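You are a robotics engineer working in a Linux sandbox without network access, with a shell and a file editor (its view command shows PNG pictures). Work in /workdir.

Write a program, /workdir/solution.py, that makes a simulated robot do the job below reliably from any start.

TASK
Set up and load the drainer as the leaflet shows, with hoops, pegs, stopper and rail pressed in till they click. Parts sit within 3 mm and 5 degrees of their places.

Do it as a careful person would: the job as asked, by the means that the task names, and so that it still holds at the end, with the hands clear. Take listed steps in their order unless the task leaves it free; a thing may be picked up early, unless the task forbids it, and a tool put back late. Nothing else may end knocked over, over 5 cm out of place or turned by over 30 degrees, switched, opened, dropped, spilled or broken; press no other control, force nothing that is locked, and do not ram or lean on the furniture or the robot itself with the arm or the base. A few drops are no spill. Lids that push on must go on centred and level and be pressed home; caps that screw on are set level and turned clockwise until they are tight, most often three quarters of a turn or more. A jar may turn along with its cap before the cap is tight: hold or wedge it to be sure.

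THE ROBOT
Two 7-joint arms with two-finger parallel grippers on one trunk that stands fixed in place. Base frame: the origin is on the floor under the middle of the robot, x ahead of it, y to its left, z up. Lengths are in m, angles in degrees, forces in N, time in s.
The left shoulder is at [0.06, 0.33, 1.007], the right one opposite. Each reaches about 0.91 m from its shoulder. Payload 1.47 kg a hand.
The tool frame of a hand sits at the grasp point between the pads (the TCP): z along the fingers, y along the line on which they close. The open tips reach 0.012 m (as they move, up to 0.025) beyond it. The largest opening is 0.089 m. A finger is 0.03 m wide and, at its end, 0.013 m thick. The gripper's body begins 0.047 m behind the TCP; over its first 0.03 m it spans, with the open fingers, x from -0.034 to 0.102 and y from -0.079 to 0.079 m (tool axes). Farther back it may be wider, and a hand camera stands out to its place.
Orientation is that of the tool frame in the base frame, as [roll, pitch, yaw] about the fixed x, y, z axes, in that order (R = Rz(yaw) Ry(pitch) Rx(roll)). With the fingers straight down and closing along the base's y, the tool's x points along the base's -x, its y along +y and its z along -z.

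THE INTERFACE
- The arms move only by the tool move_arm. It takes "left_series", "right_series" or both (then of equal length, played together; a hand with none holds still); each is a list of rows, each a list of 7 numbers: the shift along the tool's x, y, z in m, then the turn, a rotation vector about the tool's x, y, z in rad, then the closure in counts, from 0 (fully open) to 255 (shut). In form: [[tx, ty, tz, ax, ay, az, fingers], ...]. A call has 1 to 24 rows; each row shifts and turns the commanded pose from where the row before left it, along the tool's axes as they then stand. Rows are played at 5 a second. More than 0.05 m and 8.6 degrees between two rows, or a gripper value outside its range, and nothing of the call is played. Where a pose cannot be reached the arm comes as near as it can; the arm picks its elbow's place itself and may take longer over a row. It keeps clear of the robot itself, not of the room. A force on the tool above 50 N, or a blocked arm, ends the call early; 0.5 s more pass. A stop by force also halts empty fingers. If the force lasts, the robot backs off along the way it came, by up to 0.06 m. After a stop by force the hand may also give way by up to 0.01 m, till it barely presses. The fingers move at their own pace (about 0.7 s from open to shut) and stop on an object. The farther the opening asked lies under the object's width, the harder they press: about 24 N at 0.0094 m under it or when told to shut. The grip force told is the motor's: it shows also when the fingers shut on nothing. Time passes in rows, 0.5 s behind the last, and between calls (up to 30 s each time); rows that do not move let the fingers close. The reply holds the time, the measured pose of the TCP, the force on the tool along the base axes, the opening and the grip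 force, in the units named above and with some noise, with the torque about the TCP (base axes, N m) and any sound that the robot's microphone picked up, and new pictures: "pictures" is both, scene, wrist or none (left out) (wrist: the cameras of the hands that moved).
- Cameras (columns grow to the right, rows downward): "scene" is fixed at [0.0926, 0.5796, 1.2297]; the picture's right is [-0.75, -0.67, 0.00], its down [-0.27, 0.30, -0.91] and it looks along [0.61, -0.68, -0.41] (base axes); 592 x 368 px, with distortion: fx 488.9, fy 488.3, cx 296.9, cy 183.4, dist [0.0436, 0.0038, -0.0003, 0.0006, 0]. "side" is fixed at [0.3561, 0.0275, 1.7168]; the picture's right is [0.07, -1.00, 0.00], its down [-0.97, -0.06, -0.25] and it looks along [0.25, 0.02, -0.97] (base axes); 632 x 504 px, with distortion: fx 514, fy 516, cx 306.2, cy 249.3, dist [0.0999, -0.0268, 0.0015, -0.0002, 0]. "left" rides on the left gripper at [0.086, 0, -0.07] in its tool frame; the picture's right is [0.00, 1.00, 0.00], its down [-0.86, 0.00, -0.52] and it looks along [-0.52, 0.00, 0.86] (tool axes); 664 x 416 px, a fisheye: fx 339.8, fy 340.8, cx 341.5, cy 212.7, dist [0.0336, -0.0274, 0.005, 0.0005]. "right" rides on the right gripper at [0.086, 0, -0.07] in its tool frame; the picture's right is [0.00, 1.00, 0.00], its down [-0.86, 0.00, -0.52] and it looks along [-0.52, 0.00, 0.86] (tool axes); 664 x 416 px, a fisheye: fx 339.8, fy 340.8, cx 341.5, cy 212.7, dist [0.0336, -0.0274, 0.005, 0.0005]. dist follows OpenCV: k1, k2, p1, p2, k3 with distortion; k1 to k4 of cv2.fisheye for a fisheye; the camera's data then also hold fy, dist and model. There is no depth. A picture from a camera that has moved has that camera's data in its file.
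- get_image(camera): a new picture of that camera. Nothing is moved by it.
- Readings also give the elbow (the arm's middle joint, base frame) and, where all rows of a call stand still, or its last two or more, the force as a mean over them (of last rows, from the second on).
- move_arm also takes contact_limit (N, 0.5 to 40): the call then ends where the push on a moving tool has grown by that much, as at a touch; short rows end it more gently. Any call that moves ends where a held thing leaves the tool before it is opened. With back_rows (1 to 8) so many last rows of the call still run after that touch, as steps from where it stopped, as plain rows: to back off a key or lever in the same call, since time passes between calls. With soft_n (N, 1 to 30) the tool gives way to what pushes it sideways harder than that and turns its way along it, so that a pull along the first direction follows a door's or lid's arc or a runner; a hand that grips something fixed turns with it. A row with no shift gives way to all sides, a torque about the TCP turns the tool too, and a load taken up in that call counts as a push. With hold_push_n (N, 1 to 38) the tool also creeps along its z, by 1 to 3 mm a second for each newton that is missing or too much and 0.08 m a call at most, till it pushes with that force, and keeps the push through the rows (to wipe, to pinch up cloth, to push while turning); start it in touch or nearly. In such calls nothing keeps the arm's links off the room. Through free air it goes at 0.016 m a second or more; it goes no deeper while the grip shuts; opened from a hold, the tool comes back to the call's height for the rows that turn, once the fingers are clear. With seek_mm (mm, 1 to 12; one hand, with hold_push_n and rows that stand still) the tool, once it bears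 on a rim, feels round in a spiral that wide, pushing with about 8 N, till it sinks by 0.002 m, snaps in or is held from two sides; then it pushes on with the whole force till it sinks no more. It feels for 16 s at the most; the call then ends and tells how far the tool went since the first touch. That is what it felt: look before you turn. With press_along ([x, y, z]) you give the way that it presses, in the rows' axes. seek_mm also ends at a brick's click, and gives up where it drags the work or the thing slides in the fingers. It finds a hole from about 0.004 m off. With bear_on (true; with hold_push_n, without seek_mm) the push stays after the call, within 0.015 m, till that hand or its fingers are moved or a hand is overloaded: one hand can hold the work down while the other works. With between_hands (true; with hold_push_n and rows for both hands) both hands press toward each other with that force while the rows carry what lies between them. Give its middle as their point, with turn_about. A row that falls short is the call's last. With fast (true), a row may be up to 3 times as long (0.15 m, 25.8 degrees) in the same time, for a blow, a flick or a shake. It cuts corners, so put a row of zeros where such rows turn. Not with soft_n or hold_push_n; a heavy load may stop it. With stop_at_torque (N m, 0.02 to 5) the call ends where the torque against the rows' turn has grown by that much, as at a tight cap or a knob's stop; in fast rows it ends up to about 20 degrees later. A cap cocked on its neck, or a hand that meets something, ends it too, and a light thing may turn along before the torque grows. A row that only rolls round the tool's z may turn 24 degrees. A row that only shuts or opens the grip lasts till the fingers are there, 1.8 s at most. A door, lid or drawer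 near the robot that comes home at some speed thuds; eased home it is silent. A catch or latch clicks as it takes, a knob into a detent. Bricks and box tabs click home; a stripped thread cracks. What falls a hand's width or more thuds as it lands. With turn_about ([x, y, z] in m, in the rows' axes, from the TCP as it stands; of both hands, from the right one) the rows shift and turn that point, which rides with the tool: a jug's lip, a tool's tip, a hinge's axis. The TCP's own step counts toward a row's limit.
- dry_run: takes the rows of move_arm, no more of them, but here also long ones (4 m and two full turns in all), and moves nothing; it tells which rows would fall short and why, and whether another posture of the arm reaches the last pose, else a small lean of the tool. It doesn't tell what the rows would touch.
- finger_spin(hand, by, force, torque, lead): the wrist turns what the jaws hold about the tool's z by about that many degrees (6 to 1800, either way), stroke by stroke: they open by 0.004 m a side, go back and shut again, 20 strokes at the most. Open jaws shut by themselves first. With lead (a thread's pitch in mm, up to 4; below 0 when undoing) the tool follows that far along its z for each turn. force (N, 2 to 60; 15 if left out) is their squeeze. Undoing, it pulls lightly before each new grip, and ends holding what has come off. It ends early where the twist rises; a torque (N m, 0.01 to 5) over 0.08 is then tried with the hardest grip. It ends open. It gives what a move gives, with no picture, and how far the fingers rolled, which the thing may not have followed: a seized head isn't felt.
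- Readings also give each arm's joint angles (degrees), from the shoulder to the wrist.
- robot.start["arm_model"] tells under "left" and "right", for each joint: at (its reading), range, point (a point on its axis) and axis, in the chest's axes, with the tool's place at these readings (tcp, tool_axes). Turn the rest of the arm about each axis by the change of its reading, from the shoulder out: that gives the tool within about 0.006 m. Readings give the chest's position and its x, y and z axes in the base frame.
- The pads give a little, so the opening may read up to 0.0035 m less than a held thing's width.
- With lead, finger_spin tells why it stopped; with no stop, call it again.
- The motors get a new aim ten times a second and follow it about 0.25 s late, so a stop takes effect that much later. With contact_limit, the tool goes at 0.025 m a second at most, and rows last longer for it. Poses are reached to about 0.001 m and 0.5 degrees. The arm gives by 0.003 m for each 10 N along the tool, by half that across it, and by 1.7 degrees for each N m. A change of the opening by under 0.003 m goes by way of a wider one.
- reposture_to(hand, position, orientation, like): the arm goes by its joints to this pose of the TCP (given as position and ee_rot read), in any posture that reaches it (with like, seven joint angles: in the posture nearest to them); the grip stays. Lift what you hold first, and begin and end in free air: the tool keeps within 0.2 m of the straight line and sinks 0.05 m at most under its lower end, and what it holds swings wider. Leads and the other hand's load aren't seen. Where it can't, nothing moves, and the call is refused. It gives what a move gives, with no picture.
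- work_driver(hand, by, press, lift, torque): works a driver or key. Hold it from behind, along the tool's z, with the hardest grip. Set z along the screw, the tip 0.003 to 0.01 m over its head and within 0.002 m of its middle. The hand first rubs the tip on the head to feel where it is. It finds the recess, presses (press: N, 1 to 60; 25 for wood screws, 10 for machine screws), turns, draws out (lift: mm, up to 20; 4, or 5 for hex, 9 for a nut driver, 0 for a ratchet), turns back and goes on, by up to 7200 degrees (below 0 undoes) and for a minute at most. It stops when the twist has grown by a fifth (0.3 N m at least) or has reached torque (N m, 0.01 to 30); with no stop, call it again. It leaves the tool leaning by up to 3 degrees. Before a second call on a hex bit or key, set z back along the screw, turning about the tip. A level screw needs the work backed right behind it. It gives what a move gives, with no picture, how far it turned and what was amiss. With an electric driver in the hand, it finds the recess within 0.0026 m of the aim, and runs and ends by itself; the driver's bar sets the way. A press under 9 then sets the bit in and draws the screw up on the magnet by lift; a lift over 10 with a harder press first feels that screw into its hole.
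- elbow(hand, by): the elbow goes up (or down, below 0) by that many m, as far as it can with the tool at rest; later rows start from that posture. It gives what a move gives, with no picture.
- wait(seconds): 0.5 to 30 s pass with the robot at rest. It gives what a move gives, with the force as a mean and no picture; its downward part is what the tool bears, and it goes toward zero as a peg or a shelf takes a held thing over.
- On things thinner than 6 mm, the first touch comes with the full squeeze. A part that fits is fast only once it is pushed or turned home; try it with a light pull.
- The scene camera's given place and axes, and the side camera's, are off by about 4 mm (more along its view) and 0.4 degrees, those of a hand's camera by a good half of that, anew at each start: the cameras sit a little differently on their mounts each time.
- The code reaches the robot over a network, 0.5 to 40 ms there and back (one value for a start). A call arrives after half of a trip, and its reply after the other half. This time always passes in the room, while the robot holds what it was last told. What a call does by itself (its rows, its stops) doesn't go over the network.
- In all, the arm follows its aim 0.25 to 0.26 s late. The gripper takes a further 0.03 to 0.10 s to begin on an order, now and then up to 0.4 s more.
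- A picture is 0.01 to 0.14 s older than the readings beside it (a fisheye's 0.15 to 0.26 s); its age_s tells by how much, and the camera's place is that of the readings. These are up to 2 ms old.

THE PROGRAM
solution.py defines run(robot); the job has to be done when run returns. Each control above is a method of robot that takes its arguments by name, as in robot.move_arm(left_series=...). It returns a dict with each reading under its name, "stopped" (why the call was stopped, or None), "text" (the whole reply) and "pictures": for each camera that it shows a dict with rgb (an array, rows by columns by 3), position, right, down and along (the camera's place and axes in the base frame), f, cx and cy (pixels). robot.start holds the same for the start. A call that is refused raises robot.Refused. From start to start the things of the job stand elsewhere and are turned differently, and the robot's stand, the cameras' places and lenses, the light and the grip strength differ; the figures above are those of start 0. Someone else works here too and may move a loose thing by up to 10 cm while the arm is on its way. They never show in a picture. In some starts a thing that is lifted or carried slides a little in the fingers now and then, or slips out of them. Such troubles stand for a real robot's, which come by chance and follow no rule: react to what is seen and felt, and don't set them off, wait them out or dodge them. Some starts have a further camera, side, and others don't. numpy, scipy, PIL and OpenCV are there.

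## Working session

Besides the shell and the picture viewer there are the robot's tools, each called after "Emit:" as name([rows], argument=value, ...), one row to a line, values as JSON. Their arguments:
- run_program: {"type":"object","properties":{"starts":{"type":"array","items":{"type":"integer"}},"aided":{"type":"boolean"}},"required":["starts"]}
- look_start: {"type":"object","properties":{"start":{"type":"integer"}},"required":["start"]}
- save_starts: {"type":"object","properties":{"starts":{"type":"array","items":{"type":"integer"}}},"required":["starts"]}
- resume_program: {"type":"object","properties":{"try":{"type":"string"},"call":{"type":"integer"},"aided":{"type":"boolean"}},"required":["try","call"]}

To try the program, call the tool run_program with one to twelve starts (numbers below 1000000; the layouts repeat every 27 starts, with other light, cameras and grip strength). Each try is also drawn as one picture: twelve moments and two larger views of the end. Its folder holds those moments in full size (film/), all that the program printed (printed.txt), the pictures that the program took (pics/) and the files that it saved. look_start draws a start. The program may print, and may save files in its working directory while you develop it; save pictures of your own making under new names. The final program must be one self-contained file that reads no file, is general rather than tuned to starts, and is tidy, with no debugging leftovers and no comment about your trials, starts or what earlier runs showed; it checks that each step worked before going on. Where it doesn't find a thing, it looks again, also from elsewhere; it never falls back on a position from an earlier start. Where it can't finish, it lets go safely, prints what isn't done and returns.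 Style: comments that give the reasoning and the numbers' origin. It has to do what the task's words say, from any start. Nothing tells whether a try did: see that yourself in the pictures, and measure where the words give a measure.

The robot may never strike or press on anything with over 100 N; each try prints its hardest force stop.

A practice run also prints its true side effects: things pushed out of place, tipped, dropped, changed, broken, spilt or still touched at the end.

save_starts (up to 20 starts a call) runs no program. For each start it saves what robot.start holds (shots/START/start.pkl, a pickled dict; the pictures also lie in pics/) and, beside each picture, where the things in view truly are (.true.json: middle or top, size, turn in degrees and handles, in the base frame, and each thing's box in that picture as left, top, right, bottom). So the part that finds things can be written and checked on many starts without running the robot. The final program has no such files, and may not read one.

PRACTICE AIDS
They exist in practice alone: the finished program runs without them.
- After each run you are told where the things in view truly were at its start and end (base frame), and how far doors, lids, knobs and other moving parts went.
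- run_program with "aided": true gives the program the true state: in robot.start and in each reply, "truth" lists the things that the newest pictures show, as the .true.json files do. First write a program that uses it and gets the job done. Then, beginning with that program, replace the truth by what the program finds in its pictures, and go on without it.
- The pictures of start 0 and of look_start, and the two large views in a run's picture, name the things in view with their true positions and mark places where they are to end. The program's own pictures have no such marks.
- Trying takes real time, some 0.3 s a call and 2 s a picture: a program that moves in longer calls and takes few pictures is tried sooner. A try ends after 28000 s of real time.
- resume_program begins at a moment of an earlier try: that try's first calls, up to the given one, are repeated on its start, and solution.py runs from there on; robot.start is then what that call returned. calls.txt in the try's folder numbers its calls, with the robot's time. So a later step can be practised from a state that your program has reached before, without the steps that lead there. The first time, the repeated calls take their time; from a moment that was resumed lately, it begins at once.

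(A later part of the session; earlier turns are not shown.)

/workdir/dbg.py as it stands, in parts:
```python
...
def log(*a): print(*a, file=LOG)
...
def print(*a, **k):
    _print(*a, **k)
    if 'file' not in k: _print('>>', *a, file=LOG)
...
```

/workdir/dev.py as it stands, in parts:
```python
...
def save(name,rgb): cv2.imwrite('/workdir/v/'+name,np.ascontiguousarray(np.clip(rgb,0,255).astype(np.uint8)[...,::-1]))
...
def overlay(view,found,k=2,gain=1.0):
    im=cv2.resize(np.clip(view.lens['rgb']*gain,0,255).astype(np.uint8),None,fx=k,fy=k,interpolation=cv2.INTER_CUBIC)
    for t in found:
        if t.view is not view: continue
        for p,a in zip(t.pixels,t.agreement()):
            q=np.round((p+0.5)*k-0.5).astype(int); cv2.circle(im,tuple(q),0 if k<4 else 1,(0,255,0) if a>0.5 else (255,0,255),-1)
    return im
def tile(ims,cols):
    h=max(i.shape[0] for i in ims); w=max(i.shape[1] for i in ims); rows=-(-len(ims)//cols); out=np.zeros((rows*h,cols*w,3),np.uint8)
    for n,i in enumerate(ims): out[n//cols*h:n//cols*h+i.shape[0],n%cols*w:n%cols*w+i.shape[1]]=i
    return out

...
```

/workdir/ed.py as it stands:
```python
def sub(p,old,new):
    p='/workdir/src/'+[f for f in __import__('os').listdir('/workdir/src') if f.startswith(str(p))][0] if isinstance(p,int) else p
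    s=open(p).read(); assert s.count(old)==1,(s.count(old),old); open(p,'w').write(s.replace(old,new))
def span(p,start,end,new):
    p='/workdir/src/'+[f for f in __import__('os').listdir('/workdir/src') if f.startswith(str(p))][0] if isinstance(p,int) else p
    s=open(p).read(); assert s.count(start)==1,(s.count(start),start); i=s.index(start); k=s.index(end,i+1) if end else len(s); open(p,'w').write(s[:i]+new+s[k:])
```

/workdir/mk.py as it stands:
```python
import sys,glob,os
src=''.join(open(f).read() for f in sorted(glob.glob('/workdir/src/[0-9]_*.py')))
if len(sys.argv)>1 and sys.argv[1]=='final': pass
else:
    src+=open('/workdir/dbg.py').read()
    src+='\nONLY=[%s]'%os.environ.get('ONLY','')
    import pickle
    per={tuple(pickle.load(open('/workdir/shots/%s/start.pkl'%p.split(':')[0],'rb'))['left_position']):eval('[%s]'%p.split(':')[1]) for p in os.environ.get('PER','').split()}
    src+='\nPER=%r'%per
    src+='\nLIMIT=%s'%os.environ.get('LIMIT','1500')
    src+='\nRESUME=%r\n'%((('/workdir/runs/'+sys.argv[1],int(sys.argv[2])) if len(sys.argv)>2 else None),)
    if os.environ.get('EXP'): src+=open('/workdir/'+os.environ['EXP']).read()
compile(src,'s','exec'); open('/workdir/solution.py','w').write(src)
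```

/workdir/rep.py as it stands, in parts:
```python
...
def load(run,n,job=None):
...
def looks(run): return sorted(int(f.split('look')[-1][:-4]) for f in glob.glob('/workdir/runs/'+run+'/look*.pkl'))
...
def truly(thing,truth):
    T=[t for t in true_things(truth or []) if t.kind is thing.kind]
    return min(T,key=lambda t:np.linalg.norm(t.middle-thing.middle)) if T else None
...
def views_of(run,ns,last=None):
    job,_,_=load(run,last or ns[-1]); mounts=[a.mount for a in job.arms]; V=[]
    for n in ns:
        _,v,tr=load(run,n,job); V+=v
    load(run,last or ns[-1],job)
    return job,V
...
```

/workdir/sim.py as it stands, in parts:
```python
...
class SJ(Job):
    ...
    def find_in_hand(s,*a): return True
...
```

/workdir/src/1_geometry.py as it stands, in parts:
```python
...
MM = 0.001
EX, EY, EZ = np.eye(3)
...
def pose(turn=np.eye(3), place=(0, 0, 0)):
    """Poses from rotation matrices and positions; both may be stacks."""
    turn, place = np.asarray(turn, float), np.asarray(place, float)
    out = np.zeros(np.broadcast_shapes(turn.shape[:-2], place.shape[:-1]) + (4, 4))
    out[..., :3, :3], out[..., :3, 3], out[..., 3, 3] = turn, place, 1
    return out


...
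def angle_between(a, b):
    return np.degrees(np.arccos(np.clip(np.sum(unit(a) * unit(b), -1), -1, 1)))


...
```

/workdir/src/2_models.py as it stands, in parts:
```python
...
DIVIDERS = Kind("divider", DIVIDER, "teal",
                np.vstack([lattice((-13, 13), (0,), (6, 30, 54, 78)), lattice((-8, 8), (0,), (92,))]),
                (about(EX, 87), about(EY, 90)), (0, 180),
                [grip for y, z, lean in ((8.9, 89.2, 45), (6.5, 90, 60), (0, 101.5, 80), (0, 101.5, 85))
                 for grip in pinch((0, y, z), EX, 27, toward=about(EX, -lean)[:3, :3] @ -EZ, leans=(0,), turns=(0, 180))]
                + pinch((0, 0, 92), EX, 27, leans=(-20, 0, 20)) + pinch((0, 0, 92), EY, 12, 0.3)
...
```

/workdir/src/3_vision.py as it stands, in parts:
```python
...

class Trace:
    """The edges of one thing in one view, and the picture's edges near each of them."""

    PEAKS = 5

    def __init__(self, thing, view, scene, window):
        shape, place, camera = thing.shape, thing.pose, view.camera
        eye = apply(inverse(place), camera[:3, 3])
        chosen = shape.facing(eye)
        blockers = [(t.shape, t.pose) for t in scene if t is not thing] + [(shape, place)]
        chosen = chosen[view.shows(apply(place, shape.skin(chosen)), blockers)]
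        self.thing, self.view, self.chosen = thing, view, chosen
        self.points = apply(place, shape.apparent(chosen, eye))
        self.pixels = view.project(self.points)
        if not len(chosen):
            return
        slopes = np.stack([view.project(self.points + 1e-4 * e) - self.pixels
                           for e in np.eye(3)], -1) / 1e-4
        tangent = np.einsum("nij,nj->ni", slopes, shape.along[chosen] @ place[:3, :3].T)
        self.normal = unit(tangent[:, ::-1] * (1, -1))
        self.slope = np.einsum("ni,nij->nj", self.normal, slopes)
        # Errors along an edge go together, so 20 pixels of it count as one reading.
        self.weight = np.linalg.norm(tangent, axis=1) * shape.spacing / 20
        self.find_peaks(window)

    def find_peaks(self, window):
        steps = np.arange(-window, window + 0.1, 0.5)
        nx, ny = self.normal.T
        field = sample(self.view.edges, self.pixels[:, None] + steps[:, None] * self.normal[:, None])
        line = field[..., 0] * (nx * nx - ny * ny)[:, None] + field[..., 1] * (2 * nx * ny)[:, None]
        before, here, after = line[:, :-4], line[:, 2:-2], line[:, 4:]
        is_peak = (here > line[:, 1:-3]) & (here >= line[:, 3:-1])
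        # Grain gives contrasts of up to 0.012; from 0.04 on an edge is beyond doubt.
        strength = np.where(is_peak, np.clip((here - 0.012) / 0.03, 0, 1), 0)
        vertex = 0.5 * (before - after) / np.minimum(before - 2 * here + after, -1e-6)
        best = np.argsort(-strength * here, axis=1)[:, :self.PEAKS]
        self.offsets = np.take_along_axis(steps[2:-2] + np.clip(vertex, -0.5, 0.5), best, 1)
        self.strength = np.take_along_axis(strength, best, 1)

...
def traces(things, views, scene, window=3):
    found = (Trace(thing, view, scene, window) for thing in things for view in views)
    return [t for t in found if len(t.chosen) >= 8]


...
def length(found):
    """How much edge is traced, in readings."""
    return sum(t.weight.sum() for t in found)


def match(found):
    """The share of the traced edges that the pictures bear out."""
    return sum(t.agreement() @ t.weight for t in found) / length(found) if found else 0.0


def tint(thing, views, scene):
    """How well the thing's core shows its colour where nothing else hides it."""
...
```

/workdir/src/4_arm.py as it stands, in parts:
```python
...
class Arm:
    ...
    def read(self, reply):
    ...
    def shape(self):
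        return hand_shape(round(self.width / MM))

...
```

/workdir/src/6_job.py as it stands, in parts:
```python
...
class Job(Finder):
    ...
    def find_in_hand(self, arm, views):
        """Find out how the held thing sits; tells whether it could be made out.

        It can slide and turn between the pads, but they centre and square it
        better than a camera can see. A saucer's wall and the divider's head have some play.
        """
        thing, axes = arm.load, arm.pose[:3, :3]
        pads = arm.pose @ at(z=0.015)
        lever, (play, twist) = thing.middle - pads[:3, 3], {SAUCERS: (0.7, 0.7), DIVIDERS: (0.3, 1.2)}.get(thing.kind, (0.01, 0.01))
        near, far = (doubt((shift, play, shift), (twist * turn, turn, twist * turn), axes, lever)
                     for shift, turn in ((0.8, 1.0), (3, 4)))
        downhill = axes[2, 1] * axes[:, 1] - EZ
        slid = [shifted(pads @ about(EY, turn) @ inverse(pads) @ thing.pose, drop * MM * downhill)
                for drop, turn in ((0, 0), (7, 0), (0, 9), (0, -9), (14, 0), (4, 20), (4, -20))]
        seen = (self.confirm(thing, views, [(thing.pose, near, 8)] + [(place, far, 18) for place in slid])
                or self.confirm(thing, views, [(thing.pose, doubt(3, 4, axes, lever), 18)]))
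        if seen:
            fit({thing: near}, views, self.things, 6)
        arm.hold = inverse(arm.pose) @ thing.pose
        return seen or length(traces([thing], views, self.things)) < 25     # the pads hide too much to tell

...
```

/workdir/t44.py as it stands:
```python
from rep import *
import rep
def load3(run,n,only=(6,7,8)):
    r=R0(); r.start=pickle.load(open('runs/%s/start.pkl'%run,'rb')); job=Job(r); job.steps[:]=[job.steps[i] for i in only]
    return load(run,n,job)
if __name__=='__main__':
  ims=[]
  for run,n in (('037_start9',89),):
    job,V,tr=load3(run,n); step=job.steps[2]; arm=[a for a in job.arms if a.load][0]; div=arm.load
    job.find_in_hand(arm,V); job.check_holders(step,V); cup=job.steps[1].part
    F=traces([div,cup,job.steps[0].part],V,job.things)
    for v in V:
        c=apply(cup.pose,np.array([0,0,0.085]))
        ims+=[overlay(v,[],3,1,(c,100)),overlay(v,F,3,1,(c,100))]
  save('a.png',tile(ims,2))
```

```bash
cd /workdir; for d in runs/03[3-9]_*; do grep -h -A3 "sink cup" $d/log.txt | grep -v "fit\|locate" | grep -A1 "sink cup" | sed 's/  */ /g' | cut -c1-100 | paste -sd' ' | sed "s/^/$(basename $d) /"; done | grep sink | cut -c1-260; grep -n -B8 -A10 "locate rail False" runs/039_start64/log.txt | sed 's/  */ /g' | cut -c1-170;  grep -n -B6 -A12 "locate divider False" runs/039_start64/log.txt | sed 's/  */ /g' | cut -c1-170
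```

```text
036_start12  sink cup [ 0.2 -0.5 1.6]  #206 t461 r n2 p[ 711.8 -102.3 877.1] e[-0.4 -0.2 0.6] F[0 0 0] w64.6 
036_start19  sink cup [0.3 0.4 1.1]  #263 t564 r n2 p[712.9 -99.1 866.5] e[ 0.1 -0. -0.2] F[ 0 -1 1] w81.3  --  sink cup [0.5 0.5 1.3]  #402 t875 r n2 p[ 710.9 -103.1 878.7] e[ 0.3 -0.3 0.7] F[0 1 1] w64.2 
036_start22  sink cup [0.7 0.5 0. ]  #207 t461 r n2 p[ 715.1 -101.3 875.6] e[ 0.3 -0.9 -0.4] F[0 0 1] w63.8 
036_start9  sink cup [0.4 1.1 1. ]  #195 t410 r n2 p[ 715.8 -100.9 877. ] e[ 0.8 -0.2 0. ] F[0 0 2] w63.9  --  sink cup [-0.1 -0.2 0.7]  #400 t855 r n2 p[ 714.9 -100.5 875.7] e[-0.1 -0. 0.3] F[0 1 0] w64.2 heard: pop --  sink cup [ 0.4 -0.1 1.3]  #492 t1029 r 
037_start22  sink cup [1. 0.3 0.4]  #70 t164 r n2 p[ 714.5 -101.4 875. ] e[ 0.2 -0.9 -1.2] F[0 0 0] w63.6 
037_start9  sink cup [0.4 0. 0.8]  #72 t174 r n2 p[ 714.5 -100.7 877.4] e[ 0.3 -0.4 0.4] F[1 0 0] w63.4 
038_start18  sink cup [ 1.2 -0. 0.3]  #108 t348 r n2 p[713.9 -51.9 875.3] e[-0.3 -1.3 -0.4] F[0 0 0] w64.1 
038_start9  sink cup [ 0.3 -0. 0.5]  #105 t256 r n2 p[ 713.8 -100.9 876.5] e[-0.3 -0.2 -0.5] F[0 0 0] w63.9 
039_start54  sink cup [ 0.8 -0.3 0.5]  #200 t451 r n2 p[ 713.9 -101. 876. ] e[-0.4 -0.8 0. ] F[0 0 1] w63.9 
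039_start56  sink cup [0.1 0.5 0.7]  #224 t454 r n2 p[714.8 -50.1 876.5] e[0.1 0. 0. ] F[0 0 0] w63.8 heard: pop
039_start64  sink cup [0.5 0.6 0.3]  #206 t454 r n2 p[713.5 -0.7 876.9] e[0. 0. 0.] F[1 0 0] w64.0 
263- #174 t385 r n12 c13 p[712.7 -21.9 879.7] F[-1 -3 -2] w4.6 TOUCH7 heard: snap
264- press True
265- land rail True [-0.1 1.5 -1.8]
266- #175 t386 r n2 p[711.7 -21.4 879.8] e[-1. 0.5 0.1] F[1 0 0] w10.8 
267- #176 t388 r n5 p[702.3 -19.8 948.5] e[-0.8 1.6 0.2] F[1 0 0] w10.8 
268- #177 t389 l n1 p[728.3 152.6 930.2] e[-1.3 -1.1 -0.9] F[ 0 -1 0] w21.7 
269- fit base match 0.75 tint 0.65 n[138, 141] moved [ 0.2 -0. -0.1] 0.1deg err[0.5 0.3 1.4] tilt 0.0/0 cpu 0.6
270- fit rail match 0.68 tint 0.40 n[67, 50] moved [ 0.9 3.8 -0.2] 3.8deg err[1.2 4.1 1.3] tilt 3.8/0 cpu 0.6
271: locate rail False 3.9 mm 3.8 deg
272- #178 t395 l n15 p[ 417.7 417.6 1046.7] e[-2.3 -2.4 -3.3] F[0 0 0] w21.7 
273- #179 t399 r n18 p[647.9 54.6 883. ] e[-0.6 0.7 1.5] F[0 0 1] w10.8 
274- #180 t400 r n1 p[647.7 54.5 882.7] e[-0.8 0.6 1.2] F[0 0 0] w10.8 
275- #181 t406 r n16 p[726.8 -75.1 912.1] e[0.4 1. 2.3] F[0 0 0] w10.8 
276- #182 t408 r n1 p[726.6 -75.2 910.7] e[0.2 0.9 0.9] F[0 0 0] w10.8 
277- fit rail match 0.70 tint 0.00 n[67, 58, 67, 70] moved [ 0.1 -0.1 -1.8] 0.2deg err[ 0.4 0.2 -0.3] tilt 0.1/0 cpu 1.4
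278- locate rail True 0.0 mm 0.0 deg
279-== step 7 cup call 182 t408
280- fetch cup right cost 2.4 w57+12 z[-0.27 0.21 -0.94] x[ 0.75 -0.56 -0.34]
281- #183 t414 r n18 p[ 663.3 -169.4 909.1] e[1.1 0.4 1.3] F[0 0 0] w10.8 
504- fit rail match 0.73 tint 0.00 n[15, 15, 30] moved [ 0.3 -0.4 -1.1] 0.4deg err[ 0.4 -0.6 0.1] tilt 0.1/0 cpu 0.9
505- locate rail True 0.0 mm 0.0 deg
506- fit cup match 0.84 tint 0.76 n[26, 26, 15] moved [ 1.3 0.5 -0.3] 1.4deg err[ 0.4 -0.3 0.9] tilt 2.9/2 cpu 0.2
507- locate cup True 1.4 mm 2.8 deg
508- NOFIT divider match 0.00 tint 0.00 n[] moved [ 0.4 -0.4 -0. ] 0.7deg err[-0.3 0.2 0.1] tilt 2.7/2 cpu 0.0
509- NOFIT divider match 0.00 tint 0.00 n[] moved [0. 0. 0.] 0.0deg err[-0.3 0.2 0.1] tilt 2.7/2 cpu 0.0
510: locate divider False 0.5 mm 0.7 deg
511- #327 t723 r n19 p[ 420.1 -421.1 1049.4] e[ 0.1 -1.1 -0.6] F[-1 -1 0] w35.1 
512- #328 t726 r reposture_to n0 p[ 420.7 -420.6 1050.2] F[0 0 0] w35.1 
513- #329 t730 l n18 p[692. -37.8 970. ] e[ 1.5 -0.9 -0.4] F[-1 0 0] w54.9 
514- #330 t731 l n1 p[691.8 -37.8 969.9] e[ 1.3 -0.9 -0.5] F[0 1 0] w54.9 
515- #331 t739 r n20 p[ 715.6 -261.5 866.2] e[-0.7 -0.4 1.3] F[ 0 -1 0] w35.1 
516- #332 t740 r n1 p[ 715.4 -261.6 866. ] e[-0.9 -0.5 1.1] F[1 0 0] w35.1 
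517- fit divider match 0.74 tint 0.55 n[8, 2] moved [ 0. 0. -0.1] 0.2deg err[-0.6 0.6 -0. ] tilt 2.8/2 cpu 0.2
518- locate divider True 0.1 mm 0.2 deg
519- fit saucer match 0.85 tint 0.38 n[45, 45, 21] moved [-0.1 -0.5 -0.3] 1.0deg err[0.1 0.3 1. ] tilt 88.3/88 cpu 0.1
520- locate saucer True 1.4 mm 1.9 deg
521- fit saucer match 0.84 tint 0.30 n[24, 24, 18] moved [-0.2 -0.4 -0.2] 0.7deg err[-0. -0.6 1. ] tilt 87.4/87 cpu 0.1
522- locate saucer True 1.5 mm 2.7 deg
```

```bash
cd /workdir; awk '/== step 1 /,/== step 3 /' runs/039_start56/log.txt | sed 's/  */ /g' | cut -c1-150 | sed -n '8,75p'
```

```text
 #52 t133 l n5 c3.0 p[560.6 112.7 834.3] e[ 0.5 -0.5 0.3] F[0 0 1] w62.2 
 #53 t134 l n1 c3.0 p[560.6 112.5 829.8] e[ 0.4 -0. -0.2] F[0 0 1] w62.2 
 #54 t136 l n2 p[560.8 112.6 830.1] e[0.6 0.1 0.1] F[0 1 1] w49.8 
 #55 t137 l n3 p[560.6 112.8 842.2] e[0.4 0.3 0.2] F[ 0 0 -1] w49.8 
 #56 t140 l n10 p[701.2 127.4 866.6] e[-0.2 0.2 -0.1] F[0 0 0] w49.8 
 #57 t143 r n11 p[584.2 3.9 929.7] e[ 0. -1.1 -0.9] F[ 0 -1 0] w88.8 
 watch [-0.2 -0.2 0.1] cpu 1.2
 #58 t144 l n1 p[701.3 127.6 866.3] e[-0.1 0.4 -0.4] F[0 0 1] w49.8 
 fit hoop match 0.60 tint 0.70 n[36, 21] moved [-0. 0.8 -1.4] 1.7deg err[ 0.2 1.4 -1.3] tilt 1.6/0 cpu 0.8
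 fit base match 0.70 tint 0.82 n[155, 149] moved [-0.6 -0.1 -0.2] 0.1deg err[-0.3 0.3 0.4] tilt 0.0/0 cpu 0.4
 #59 t146 l n2 c3.0 p[701.8 127.4 856.7] e[ 0.7 -0.5 -0.4] F[ 0 0 -1] w49.8 
 #60 t147 l n1 c3.0 p[700.9 128.7 854.9] e[-0.2 0.8 -0.2] F[-1 0 0] w49.8 
 #61 t148 l n1 c3.0 p[701.6 127.6 854.7] e[ 0.5 -0.3 -0.4] F[0 0 0] w49.8 
 #62 t149 l n1 c3.0 p[701.3 128.2 854.8] e[ 0.2 0.3 -0.3] F[ 0 0 -1] w49.8 
 aim hoop True [-0.2 0.4 14.7]
 #63 t151 l n19 c2.5 p[700.8 128. 849.9] F[ 0 0 -1] w49.8 TOUCH8 
 #64 t156 l n5 h4 s3 p[701.6 130.1 839.5] F[0 0 1] w49.8 stopped in row 5 (left hand): it sank and bears again, or is held from two sides; the command
 #65 t158 l n12 c13 p[701.3 128.4 838.5] F[ 0 -2 0] w49.8 TOUCH5 heard: snap
 press True
 land hoop True [ 0.3 0.1 -1.6]
 #66 t159 l n2 p[701.4 130. 838.2] e[ 0.1 1.6 -0.3] F[ 0 -1 -1] w56.9 heard: pop
 #67 t160 l n1 c3.0 p[701.4 129.9 838.1] e[ 0.2 1.2 -0.4] F[0 1 0] w56.9 
 #68 t160 l n1 c3.0 p[701.4 129.9 838.2] e[ 0.2 1.2 -0.3] F[0 0 0] w56.9 
 #69 t161 l n1 c3.0 p[701.4 129.9 838.2] e[ 0.2 1.2 -0.3] F[0 0 0] w56.9 
 #70 t162 l n1 c3.0 p[701. 128.4 839.1] e[-0.2 -0.3 0.6] F[0 0 0] w56.9 
 #71 t163 l n2 p[701.5 128.3 838.7] e[ 0.3 -0.4 0.2] F[-1 1 0] w49.9 
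 #72 t165 l n12 c13 p[701.9 128.2 838.7] F[0 0 0] w49.9 TOUCH6 
 #73 t167 l n12 c18 p[702. 128.3 838.5] F[-1 0 1] w49.9 TOUCH7 
 press False
 #74 t168 l n2 p[701.1 129. 837.7] e[-0.9 0.7 -0.8] F[ 1 -1 0] w56.8 
 #75 t169 l n1 c3.0 p[701.1 129. 837.6] e[-0.1 0.3 -0.9] F[0 0 0] w56.8 
 #76 t170 l n2 p[701.1 129.1 837.8] e[-0.1 0.4 -0.7] F[0 0 0] w49.8 
 #77 t172 l n12 c13 p[701.1 128.7 837.7] F[1 0 1] w49.8 TOUCH6 heard: snap
 press True
 #78 t173 l n2 p[700.5 129.2 837.8] e[-0.6 0.5 0.1] F[-1 -1 -1] w56.8 
 #79 t175 l n5 p[699.3 135.2 907.1] e[-1.3 0.5 -0.1] F[0 0 0] w56.8 
 #80 t176 l n1 p[699.2 134.8 906.6] e[-1.4 0.1 -0.6] F[ 0 -1 -1] w56.8 
 fit base match 0.74 tint 0.83 n[171, 147] moved [-0.2 -0. -0.2] 0.0deg err[-0.2 0.3 0.3] tilt 0.0/0 cpu 0.6
 fit hoop match 0.80 tint 0.76 n[20, 21] moved [-0.2 0.2 -1.3] 0.3deg err[-0.1 0.6 -0.8] tilt 0.3/0 cpu 0.1
 locate hoop True 0.0 mm 0.0 deg
== step 2 hoop call 80 t176
 fetch hoop left cost 0.7 w50+12 z[ 0.01 -0.17 -0.99] x[ 0. 0.99 -0.17]
 #81 t179 l n8 p[557.7 161. 898.5] e[-3. 0.1 -1.2] F[0 0 0] w56.8 
 #82 t180 l n2 p[557.7 161. 898.5] e[-3. 0.1 -1.2] F[0 0 0] w61.7 
 #83 t181 l n1 p[557.7 161. 898.5] e[-3. 0.1 -1.2] F[ 0 0 -1] w61.7 
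 fit hoop match 0.86 tint 0.66 n[32] moved [-0.5 0.6 -0.2] 0.6deg err[-0.4 0.6 -0.3] tilt 0.5/0 cpu 0.1
 #84 t184 l n10 c3.0 p[559. 162. 854.] e[-1.3 -0.1 -0.4] F[ 0 -1 0] w61.7 
 #85 t185 l n5 c3.0 p[559.3 158.5 833.3] e[-1.1 0.1 -0.4] F[1 0 0] w61.7 
 #86 t186 l n1 c3.0 p[560.2 157.7 830. ] e[-0.2 0.1 0.2] F[0 0 0] w61.7 
 #87 t188 l n2 p[560. 157.9 830.2] e[-0.4 0.3 0.4] F[ 1 -2 0] w49.6 
 #88 t189 l n3 p[559.7 157.7 841.6] e[-0.7 0.1 -0.2] F[ 1 0 -1] w49.6 
 #89 t194 r n24 p[ 421.2 -420.9 1049. ] e[ 1.2 -0.9 -1. ] F[1 0 0] w88.8 
 #90 t195 r n1 p[ 421.3 -420.7 1048.7] e[ 1.3 -0.7 -1.3] F[0 1 0] w88.8 
 #91 t198 l n15 p[700.7 98.2 867.5] e[-0.3 0.8 0.6] F[1 0 0] w49.6 
 #92 t205 r n24 p[506.6 31.1 917. ] e[ 0.4 -1.1 -1.2] F[ 1 0 -1] w88.8 
 #93 t207 r n5 p[517.7 92.4 899.7] e[-0.1 -1.5 -0.7] F[0 0 2] w88.8 
 watch [-0.3 -0. 0.05] cpu 0.9
 #94 t208 l n1 p[700.2 98.6 867.4] e[-0.8 1.2 0.5] F[ 0 0 -1] w49.6 
 fit hoop match 0.56 tint 0.80 n[34, 11] moved [ 0. -1.1 -8. ] 4.5deg err[ 0.4 -0.6 -8.1] tilt 4.4/0 cpu 0.6
 fit base match 0.66 tint 0.86 n[149, 103] moved [-0.4 0.4 0.1] 0.0deg err[-0.5 0.8 0.5] tilt 0.0/0 cpu 0.4
 #95 t210 l n3 c3.0 p[700.6 103.3 864.2] e[-0.3 0.9 0.6] F[0 0 0] w49.6 
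 #96 t211 l n1 c3.0 p[700.3 102.5 861.4] e[-0.6 0.1 -0.2] F[0 0 0] w49.6 
 #97 t212 l n1 c3.0 p[700.8 102.1 861.3] e[-0.1 -0.3 -0.3] F[-1 0 0] w49.6 
 aim hoop True [ 0.2 0.1 14.7]
 #98 t216 l n19 c2.5 p[701.4 102.2 839.6] e[ 0.5 -0.2 -1. ] F[-1 3 0] w49.6 
 #99 t218 l n12 c13 p[700.8 100.2 837.8] F[-1 0 0] w49.7 TOUCH7 
 #100 t220 l n12 c18 p[701.6 100.8 838. ] F[ 1 -1 1] w49.7 TOUCH7 
 press False
```

```bash
cd /workdir; cat rep.py; cat t45.py | head -30; awk '/#100 /,/== step 3 /' runs/039_start56/log.txt | sed 's/  */ /g' | cut -c1-150 | head -40
```

```text
from dev import *
np.set_printoptions(precision=2,suppress=True,linewidth=220)
KINDS = {k.name: k for k in (TRAY, PARTS_BOARD, SURROUNDINGS, HOOPS, PEGS, STOPPERS, RAILS, CUPS, DIVIDERS, SAUCERS, GLASSES)}
_d=open('/workdir/dbg.py').read(); exec(_d[_d.index('def restore'):_d.index('def wrap')])
class R0:
    class Refused(Exception): pass
def load(run,n,job=None):
    run=glob.glob('/workdir/runs/'+run+'*')[0] if not os.path.isdir('/workdir/runs/'+run) else '/workdir/runs/'+run
    if job is None:
        r=R0(); r.start=pickle.load(open(run+'/start.pkl','rb')); job=Job(r)
    f=run+'/look%03d.pkl'%n
    if not os.path.exists(f):
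        restore(job,pickle.load(open(run+'/state%03d.pkl'%n,'rb'))); return job,[],None
    d=pickle.load(open(f,'rb')); restore(job,d['state'])
    V=[]
    for side,png in d['views']:
        rgb=cv2.imdecode(png,1); v=View(rgb,job.arms[side=='right'],job.hands()); v.rgb=rgb; V.append(v)
    return job,V,d['truth']
def looks(run): return sorted(int(f.split('look')[-1][:-4]) for f in glob.glob('/workdir/runs/'+run+'/look*.pkl'))
def overlay(view,found,k=2,gain=1.0,crop=None):
    im=cv2.resize(np.clip(view.rgb*gain,0,255).astype(np.uint8),None,fx=k,fy=k,interpolation=cv2.INTER_CUBIC)
    for t in found:
        if t.view is not view: continue
        for p,a in zip(t.pixels,t.agreement()):
            q=np.round((p+0.5)*k-0.5).astype(int); cv2.circle(im,tuple(q),1 if k>=2 else 0,(0,255,0) if a>0.5 else (255,0,255),-1)
    if crop is not None:
        c=np.clip(view.project(crop[0]).astype(int),crop[1],(664-crop[1],416-crop[1])); im=im[(c[1]-crop[1])*k:(c[1]+crop[1])*k,(c[0]-crop[1])*k:(c[0]+crop[1])*k]
    return im
def truly(thing,truth):
    T=[t for t in true_things(truth or []) if t.kind is thing.kind]
    return min(T,key=lambda t:np.linalg.norm(t.middle-thing.middle)) if T else None
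if __name__=='__main__':
    ims=[]
    for a in sys.argv[2:]:
        j,V,tr=load(sys.argv[1],int(a))
        F=traces([t for t in j.things if t is not j.board],V,j.things)
        ims+=[overlay(v,F,1 if len(sys.argv)>4 else 2) for v in V]
    save('a.png',tile(ims,3 if len(sys.argv)>4 else 2))
def views_of(run,ns,last=None):
    job,_,_=load(run,last or ns[-1]); mounts=[a.mount for a in job.arms]; V=[]
    for n in ns:
        _,v,tr=load(run,n,job); V+=v
    load(run,last or ns[-1],job)
    return job,V
def survey_of(run):
    L=looks(run); job,V=views_of(run,L[:8],L[8]); return job,V
from t44 import *
import re
def cases(run):
    L=open('runs/%s/log.txt'%run).read().splitlines(); out=[]
    for j,l in enumerate(L):
        if 'sink divider' in l and 'aim divider' in ' '.join(L[j-4:j]):
            call=int(re.search(r'#(\d+)',next(x for x in L[j::-1] if x.startswith('  #'))).group(1))
            out.append(([n for n in looks(run) if n<call][-1],l.split('[')[1][:-1],'pop' in ' '.join(L[j-3:j])))
    return out
for run in sys.argv[1:]:
  for n,res,pop in cases(run):
    job,V,tr=load3(run,n); step=job.steps[2]; arm=[a for a in job.arms if a.load][0]; div=arm.load; cup=job.steps[1].part; prior=cup.pose
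    job.find_in_hand(arm,V); job.check_holders(step,V)
    d0,c0=div.pose,cup.pose; A=c0[:3,:3]; ribs=np.array([[-24,0,80],[13,0,80]])*MM
    print(run,n,res,pop,'cup vs before',((apply(c0,ribs)-apply(prior,ribs))@A*1e3).round(1).tolist())
    own=[v for v in V if v.arm is arm]; obs=[v for v in V if v.arm is not arm]
    for name,views in (('both',V),('own',own),('obs',obs)):
        div.pose,cup.pose=d0,c0
        for k in range(2): F=fit({div:doubt(1,0.5),cup:doubt(1,0.5)},views,job.things,6)
        ends=np.array([[-18.5,0,0],[18.5,0,0]])*MM
        if (d0[:3,0]@A[:,0])<0: ends=ends[::-1]
        dd=(apply(div.pose,ends)-apply(d0,ends))@A*1e3; dc=(apply(cup.pose,ribs)-apply(c0,ribs))@A*1e3
        print('   %-5s div y %s z %.1f x %.1f | cup y %s z %.1f x %.1f | rel y %s x %.1f'%(name,dd[:,1].round(1),dd[:,2].mean(),dd[:,0].mean(),dc[:,1].round(1),dc[:,2].mean(),dc[:,0].mean(),(dd-dc)[:,1].round(1),(dd-dc)[:,0].mean()),'m %.2f'%match(F))
    div.pose,cup.pose=d0,c0
    job2,V2,tr=load3(run,n); print('   truth',[(t['name'][-4:],t['centre'],t['yaw'],t.get('tilt')) for t in tr if 'cup' in t['name']][:2],'yaw est %.1f %.1f'%tuple(np.degrees(np.arctan2(T[1,0],T[0,0])) for T in (c0,d0)))
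 #100 t220 l n12 c18 p[701.6 100.8 838. ] F[ 1 -1 1] w49.7 TOUCH7 
 press False
 land hoop False [ 2.1 0.7 -8.6]
 #101 t221 l n1 p[700.1 101.9 865.6] e[-1.5 1.1 -1.8] F[0 0 0] w49.7 
 #102 t222 l n1 p[699.1 99.9 866.6] e[-1.1 1.3 -0.8] F[0 0 0] w49.7 
>> hoop: the hoop will not go into its place
== step 2 hoop call 102 t222
 #103 t224 l n9 p[701.1 102.6 874.9] e[0.2 0.2 0.3] F[0 0 1] w49.7 
 watch [-0.3 -0. 0.05] cpu 0.7
 #104 t225 l n1 p[700.5 103.1 873.8] e[-0.4 0.7 -0.8] F[0 0 0] w49.7 
 fit hoop match 0.69 tint 0.80 n[36, 8] moved [-0. 0.9 1.3] 1.2deg err[-0.3 -1.6 -7.1] tilt 1.6/0 cpu 0.8
 fit base match 0.72 tint 0.89 n[119, 103] moved [-0.5 0.6 -0. ] 0.1deg err[-0.7 1.1 0.4] tilt 0.0/0 cpu 0.5
 #105 t228 l n3 c3.0 p[700.3 103.1 861.9] e[-0.4 0.6 -0.3] F[ 0 0 -1] w49.6 
 #106 t229 l n1 c3.0 p[700.4 103.2 859.1] e[-0.3 0.7 -1.1] F[ 0 0 -1] w50.0 
 #107 t229 l n1 c3.0 p[699.9 102.6 859.6] e[-0.8 0.1 -0.6] F[0 0 0] w50.0 
 #108 t230 l n1 c3.0 p[700.8 102.9 860.1] e[ 0.1 0.4 -0.1] F[ 0 0 -2] w50.0 
 #109 t231 l n1 c3.0 p[700.2 102.3 860.4] e[-0.5 -0.2 0.2] F[0 1 0] w50.0 
 #110 t232 l n1 c3.0 p[700.9 102.4 861. ] e[ 0.2 -0.1 0.8] F[0 0 0] w49.9 
 aim hoop True [ 0.2 -0.1 15.8]
 #111 t236 l n19 c2.5 p[701.2 101.6 839.2] e[ 0.5 -0.9 0. ] F[ 0 0 -1] w49.9 
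 #112 t238 l n12 c13 p[701.5 101.3 837.7] F[ 0 -1 0] w50.1 TOUCH6 heard: snap
 press True
 land hoop True [ 1.1 0.8 -7.5]
 #113 t239 l n2 p[700.7 102.2 837.8] e[-0.8 0.9 0.1] F[ 0 0 -1] w57.0 
 #114 t240 l n5 p[700. 109.8 906.3] e[-0.7 0.8 -0.6] F[ 1 1 -2] w57.0 
 #115 t241 l n1 p[700. 109.9 906.3] e[-0.7 0.9 -0.6] F[1 0 0] w57.0 
 fit base match 0.72 tint 0.83 n[146, 102] moved [-0.2 0.2 -0.1] 0.1deg err[-0.5 0.9 0.4] tilt 0.0/0 cpu 0.7
 fit hoop match 0.75 tint 0.78 n[20, 8] moved [-0.2 0. -1.1] 0.4deg err[-0.6 0.8 -0.6] tilt 0.4/0 cpu 0.1
 locate hoop True 0.0 mm 0.0 deg
== step 3 peg call 115 t241
```

```bash
cd /workdir; cat > t49.py <<'E'
from rep import *
job,V,tr=load('039_start56',94); arm=[a for a in job.arms if a.load][0]; t=arm.load
ims=[]
F=traces([t],V,job.things); print('prior',match(F),length(F),tint(t,V,job.things),(t.middle-truly(t,tr).middle)*1e3)
ims+=[overlay(v,F,3,1.3,(t.middle,95)) for v in V]
old=fit
def fit(d,*a,**k):
    p=t.pose; F=old(d,*a,**k); print('  ',match(F).round(2),length(F).round(),round(tint(t,V,job.things),2),((t.middle-truly(t,tr).middle)*1e3).round(1),angle_between(t.pose[:3,2],EZ).round(1)); return F
import dev; dev.fit=fit
job.find_in_hand(arm,V); F=traces([t],V,job.things)
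ims+=[overlay(v,F,3,1.3,(t.middle,95)) for v in V]
save('a.png',tile(ims,2))
E
export OMP_NUM_THREADS=1; python3 t49.py
```

```text
prior 0.41622966045633586 44.79897012702896 0.7552941176470588 [ 0.41  0.5  -0.1 ]
   0.44 44.0 0.76 [ 0.4  1.1 -0.2] 0.4
   0.47 44.0 0.75 [0.4 1.3 0.2] 1.4
   0.56 44.0 0.8 [ 0.4 -0.6 -8.1] 4.4
   0.54 47.0 0.79 [ 0.4 -1.3 -2.4] 5.5
   0.54 47.0 0.78 [ 0.4 -0.8 -2.1] 4.7
   0.55 43.0 0.55 [  0.5   0.2 -19.2] 4.8
   0.57 46.0 0.39 [ 0.4  9.8 -4.3] 28.0
   0.5 47.0 0.42 [ 0.4 -4.6  0.5] 10.6
   0.56 44.0 0.8 [ 0.4 -0.6 -8.1] 4.4
```

View /workdir/v/a.png

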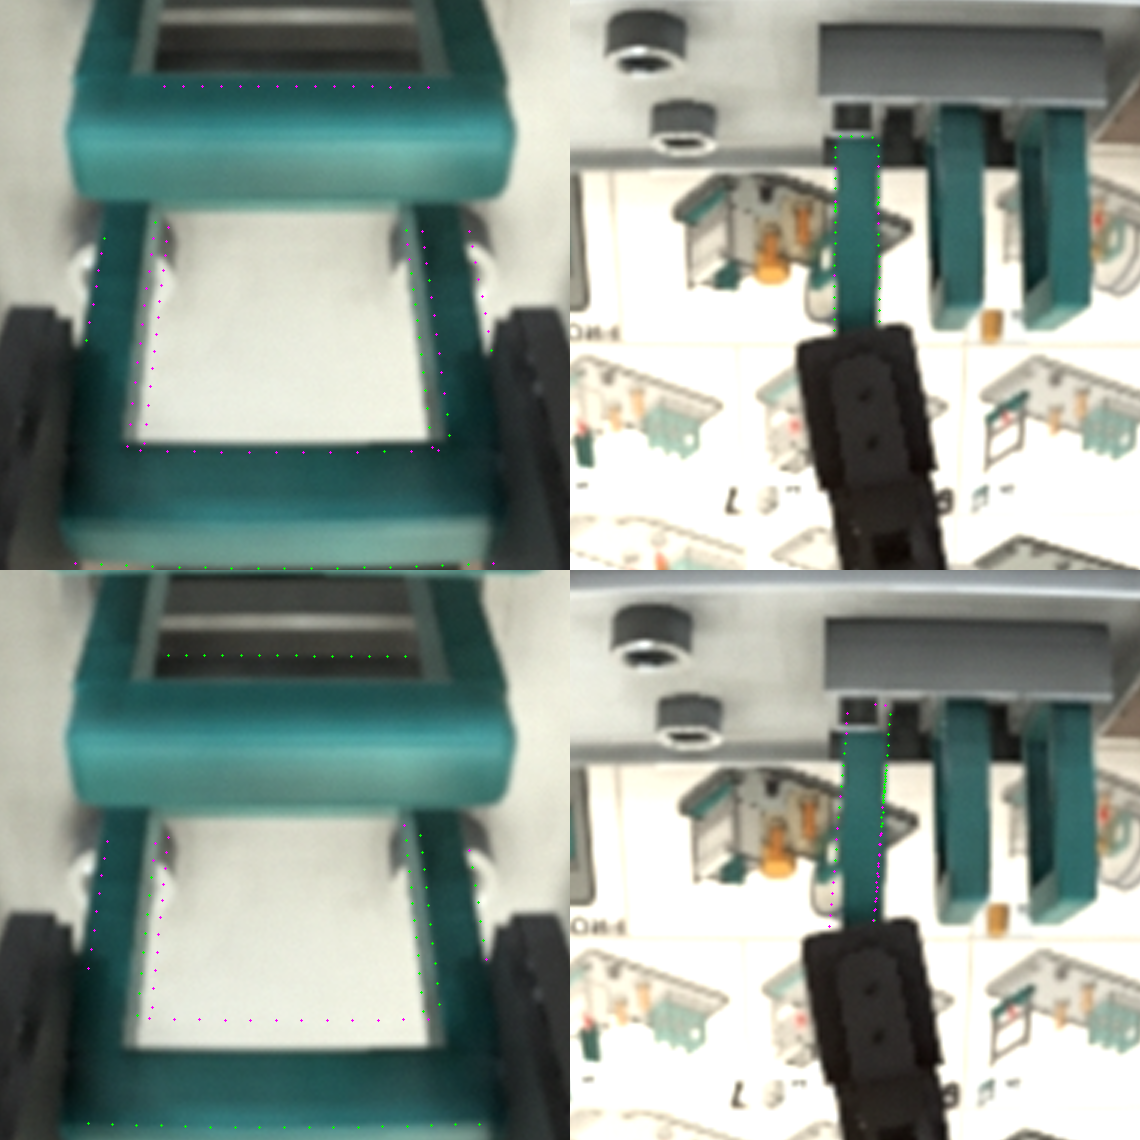

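```bash
cd /workdir; cat > e2.py <<'E'
from ed import *
sub(3,'''        self.slope = np.einsum("ni,nij->nj", self.normal, slopes)
''','''        slope = np.einsum("ni,nij->nj", self.normal, slopes)
        # The models are true to about half a millimetre. Where a pixel is finer than that, coarser ones are reckoned with.
        self.zoom = np.maximum(np.linalg.norm(slope, axis=1) * ZOOM[0] * MM, 1)[:, None]
        self.slope = slope / self.zoom
''')
sub(3,'''axis=1) * shape.spacing / 20''','''axis=1) / self.zoom[:, 0] * shape.spacing / 20''')
sub(3,'''steps[:, None] * self.normal[:, None])''','''steps[:, None] * (self.zoom * self.normal)[:, None])''')
sub(3,'''class Trace:''','''ZOOM = [0.55]
class Trace:''')
E
python3 e2.py; cat > t50.py <<'E'
from rep import *
import dev,re
runs=sorted(os.path.basename(d) for d in glob.glob('runs/03[5-9]_*'))
Z=[float(a) for a in sys.argv[1:]]; out=[]
for run in runs:
    L=open('runs/%s/log.txt'%run).read().splitlines()
    ns=[int(re.search(r'#(\d+)',L[i+1]).group(1)) for i,l in enumerate(L[:-2]) if l.startswith('   watch') and L[i+1].startswith('  #') and re.match(r' +(NOFIT|fit)',L[i+2])]
    for n in ns:
        if not os.path.exists('runs/%s/look%03d.pkl'%(run,n)): continue
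        job,V,tr=load(run,n); A=[a for a in job.arms if a.load]
        if not A or not tr: continue
        arm=A[0]; t=arm.load
        if t.kind is DIVIDERS and run>='038':
            job,V=views_of(run,[m for m in looks(run) if m<=n][-2:]); arm=[a for a in job.arms if a.load][0]; t=arm.load
        T=truly(t,tr)
        if T is None: continue
        p,h=t.pose,arm.hold; row=[np.r_[(t.middle-T.middle)*1e3,angle_between(t.pose[:3,2],EZ)-T.t.get('tilt',0),0]]
        for ZOOM[0] in Z:
            t.pose,arm.hold=p,h; ok=job.find_in_hand(arm,V); row.append(np.r_[(t.middle-T.middle)*1e3,angle_between(t.pose[:3,2],EZ)-T.t.get('tilt',0),match(traces([t],V,job.things))*(1 if ok else -1)])
        out.append((run,n,t.kind.name,np.array(row)))
pickle.dump(out,open('t50.pkl','wb'))
for k in sorted({o[2] for o in out}):
    A=np.array([o[3] for o in out if o[2]==k]); print(k,len(A))
    for i,z in enumerate(['prior']+Z): print('   ',z,'rms',np.sqrt((A[:,i,:4]**2).mean(0)),'max',np.abs(A[:,i,:4]).max(0),'match %.2f min %.2f'%(A[:,i,4].mean(),A[:,i,4].min()))
E
export OMP_NUM_THREADS=1 OPENBLAS_NUM_THREADS=1; timeout 570 python3 t50.py 0 0.55 0.8
```

```text
cup 24
    prior rms [0.78 0.39 0.86 0.55] max [1.83 0.8  1.83 1.  ] match 0.00 min 0.00
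    0.0 rms [0.5  0.37 0.93 0.52] max [1.08 0.69 1.92 1.21] match 0.61 min 0.54
    0.55 rms [0.48 0.34 0.76 0.5 ] max [0.85 0.69 1.71 0.9 ] match 0.70 min 0.59
    0.8 rms [0.46 0.35 0.56 0.51] max [0.8  0.69 1.25 1.  ] match 0.76 min 0.67
divider 30
    prior rms [0.93 0.45 1.06 0.75] max [2.74 0.91 3.35 2.25] match 0.00 min 0.00
    0.0 rms [0.57 0.62 0.6  0.37] max [1.29 1.75 1.09 0.93] match 0.82 min 0.64
    0.55 rms [0.49 0.56 0.53 0.36] max [1.   1.47 1.07 0.81] match 0.85 min 0.69
    0.8 rms [0.45 0.52 0.54 0.38] max [0.94 1.29 1.07 1.04] match 0.87 min 0.70
glass 6
    prior rms [  0.56   0.61   1.73 179.59] max [  1.16   1.25   3.66 179.86] match 0.00 min 0.00
    0.0 rms [  0.51   0.3    0.87 179.34] max [  1.02   0.52   1.46 179.79] match 0.71 min 0.64
    0.55 rms [  0.45   0.35   0.78 179.29] max [  0.89   0.7    1.4  179.79] match 0.76 min 0.68
    0.8 rms [  0.44   0.28   0.58 179.3 ] max [  0.81   0.58   1.04 180.  ] match 0.77 min 0.70
hoop 47
    prior rms [0.47 0.67 1.54 0.54] max [1.4  2.49 8.39 1.  ] match 0.00 min 0.00
    0.0 rms [0.35 0.6  1.75 0.94] max [0.85 1.64 8.14 4.45] match 0.76 min 0.56
    0.55 rms [0.34 0.51 1.13 0.75] max [0.85 1.17 6.58 2.26] match 0.80 min 0.61
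    0.8 rms [0.35 0.48 1.09 0.67] max [0.86 1.39 6.29 1.91] match 0.82 min 0.69
peg 14
    prior rms [0.51 0.4  0.63 0.56] max [1.19 0.74 1.1  0.86] match 0.00 min 0.00
    0.0 rms [0.69 0.44 0.72 0.99] max [1.16 0.96 1.35 1.81] match 0.70 min 0.62
    0.55 rms [0.64 0.43 0.62 0.85] max [1.11 0.93 1.08 1.61] match 0.78 min 0.72
    0.8 rms [0.59 0.42 0.54 0.62] max [1.14 0.95 1.11 1.09] match 0.82 min 0.78
rail 18
    prior rms [0.53 0.25 0.52 0.44] max [1.09 0.5  0.84 1.  ] match 0.00 min 0.00
    0.0 rms [0.38 0.24 0.7  0.34] max [0.72 0.5  1.07 0.83] match 0.69 min 0.60
    0.55 rms [0.38 0.24 0.7  0.33] max [0.77 0.5  1.09 0.74] match 0.72 min 0.65
    0.8 rms [0.39 0.25 0.7  0.3 ] max [0.79 0.5  1.11 0.65] match 0.74 min 0.68
saucer 26
    prior rms [0.69 0.57 0.81 0.94] max [1.53 1.38 1.88 1.22] match 0.00 min 0.00
    0.0 rms [0.55 0.59 0.97 0.66] max [1.42 1.58 2.62 1.13] match 0.78 min 0.70
    0.55 rms [0.53 0.62 1.03 0.59] max [1.4  1.53 2.62 1.01] match 0.84 min 0.78
    0.8 rms [0.46 0.59 1.   0.59] max [1.   1.45 2.56 0.99] match 0.86 min 0.78
stopper 13
    prior rms [0.79 0.52 0.65 2.6 ] max [1.44 1.   1.51 5.3 ] match 0.00 min 0.00
    0.0 rms [0.86 0.59 1.26 4.13] max [1.22 1.05 3.07 7.14] match 0.61 min 0.54
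    0.55 rms [0.85 0.58 0.61 3.29] max [1.47 0.98 1.79 6.51] match 0.67 min 0.56
    0.8 rms [0.83 0.53 0.46 3.01] max [1.17 1.01 1.2  6.07] match 0.73 min 0.59
```

```bash
cd /workdir; cat > e3.py <<'E'
from ed import *
sub(3,'''ZOOM = [0.55]
''','')
sub(3,'''        # The models are true to about half a millimetre. Where a pixel is finer than that, coarser ones are reckoned with.
''','''        # From close by, the faults of the models would show: there a "pixel" is taken to be 0.75 mm.
''')
sub(3,'ZOOM[0] * MM','0.75 * MM')
sub(6,'((0, 0), (7, 0), (0, 9), (0, -9), (14, 0), (4, 20), (4, -20))','((0, 0), (7, 0), (0, 9), (0, -9), (-7, 0), (14, 0), (4, 20), (4, -20))')
E
python3 e3.py; python3 mk.py; cat simall.txt | tail -n +8
```

```text
9 done 13 t 536 rep 7 cpu 64 arms 0.025 hooL0.1 hooL0.7 hooL0.9 pegL0.2 pegL0.1 stoR0.6 raiR0.0 cupR2.4 divL2.2 sauL0.2 sauL0.2 glaR1.7 glaR0.5
10 done 13 t 559 rep 14 cpu 63 arms -0.029 hooL0.1 hooL0.6 hooL0.7 pegL0.2 pegL0.1 stoR1.7 raiR0.1 cupR2.4 divR2.5 sauL0.1 sauL0.2 glaL0.7 glaL0.4
12 done 13 t 548 rep 9 cpu 65 arms 0.024 hooL0.1 hooL0.7 hooL0.9 pegL0.2 pegL0.1 stoR0.6 raiR0.0 cupR1.8 divL2.0 sauL0.2 sauL0.2 glaR1.7 glaR0.5
```

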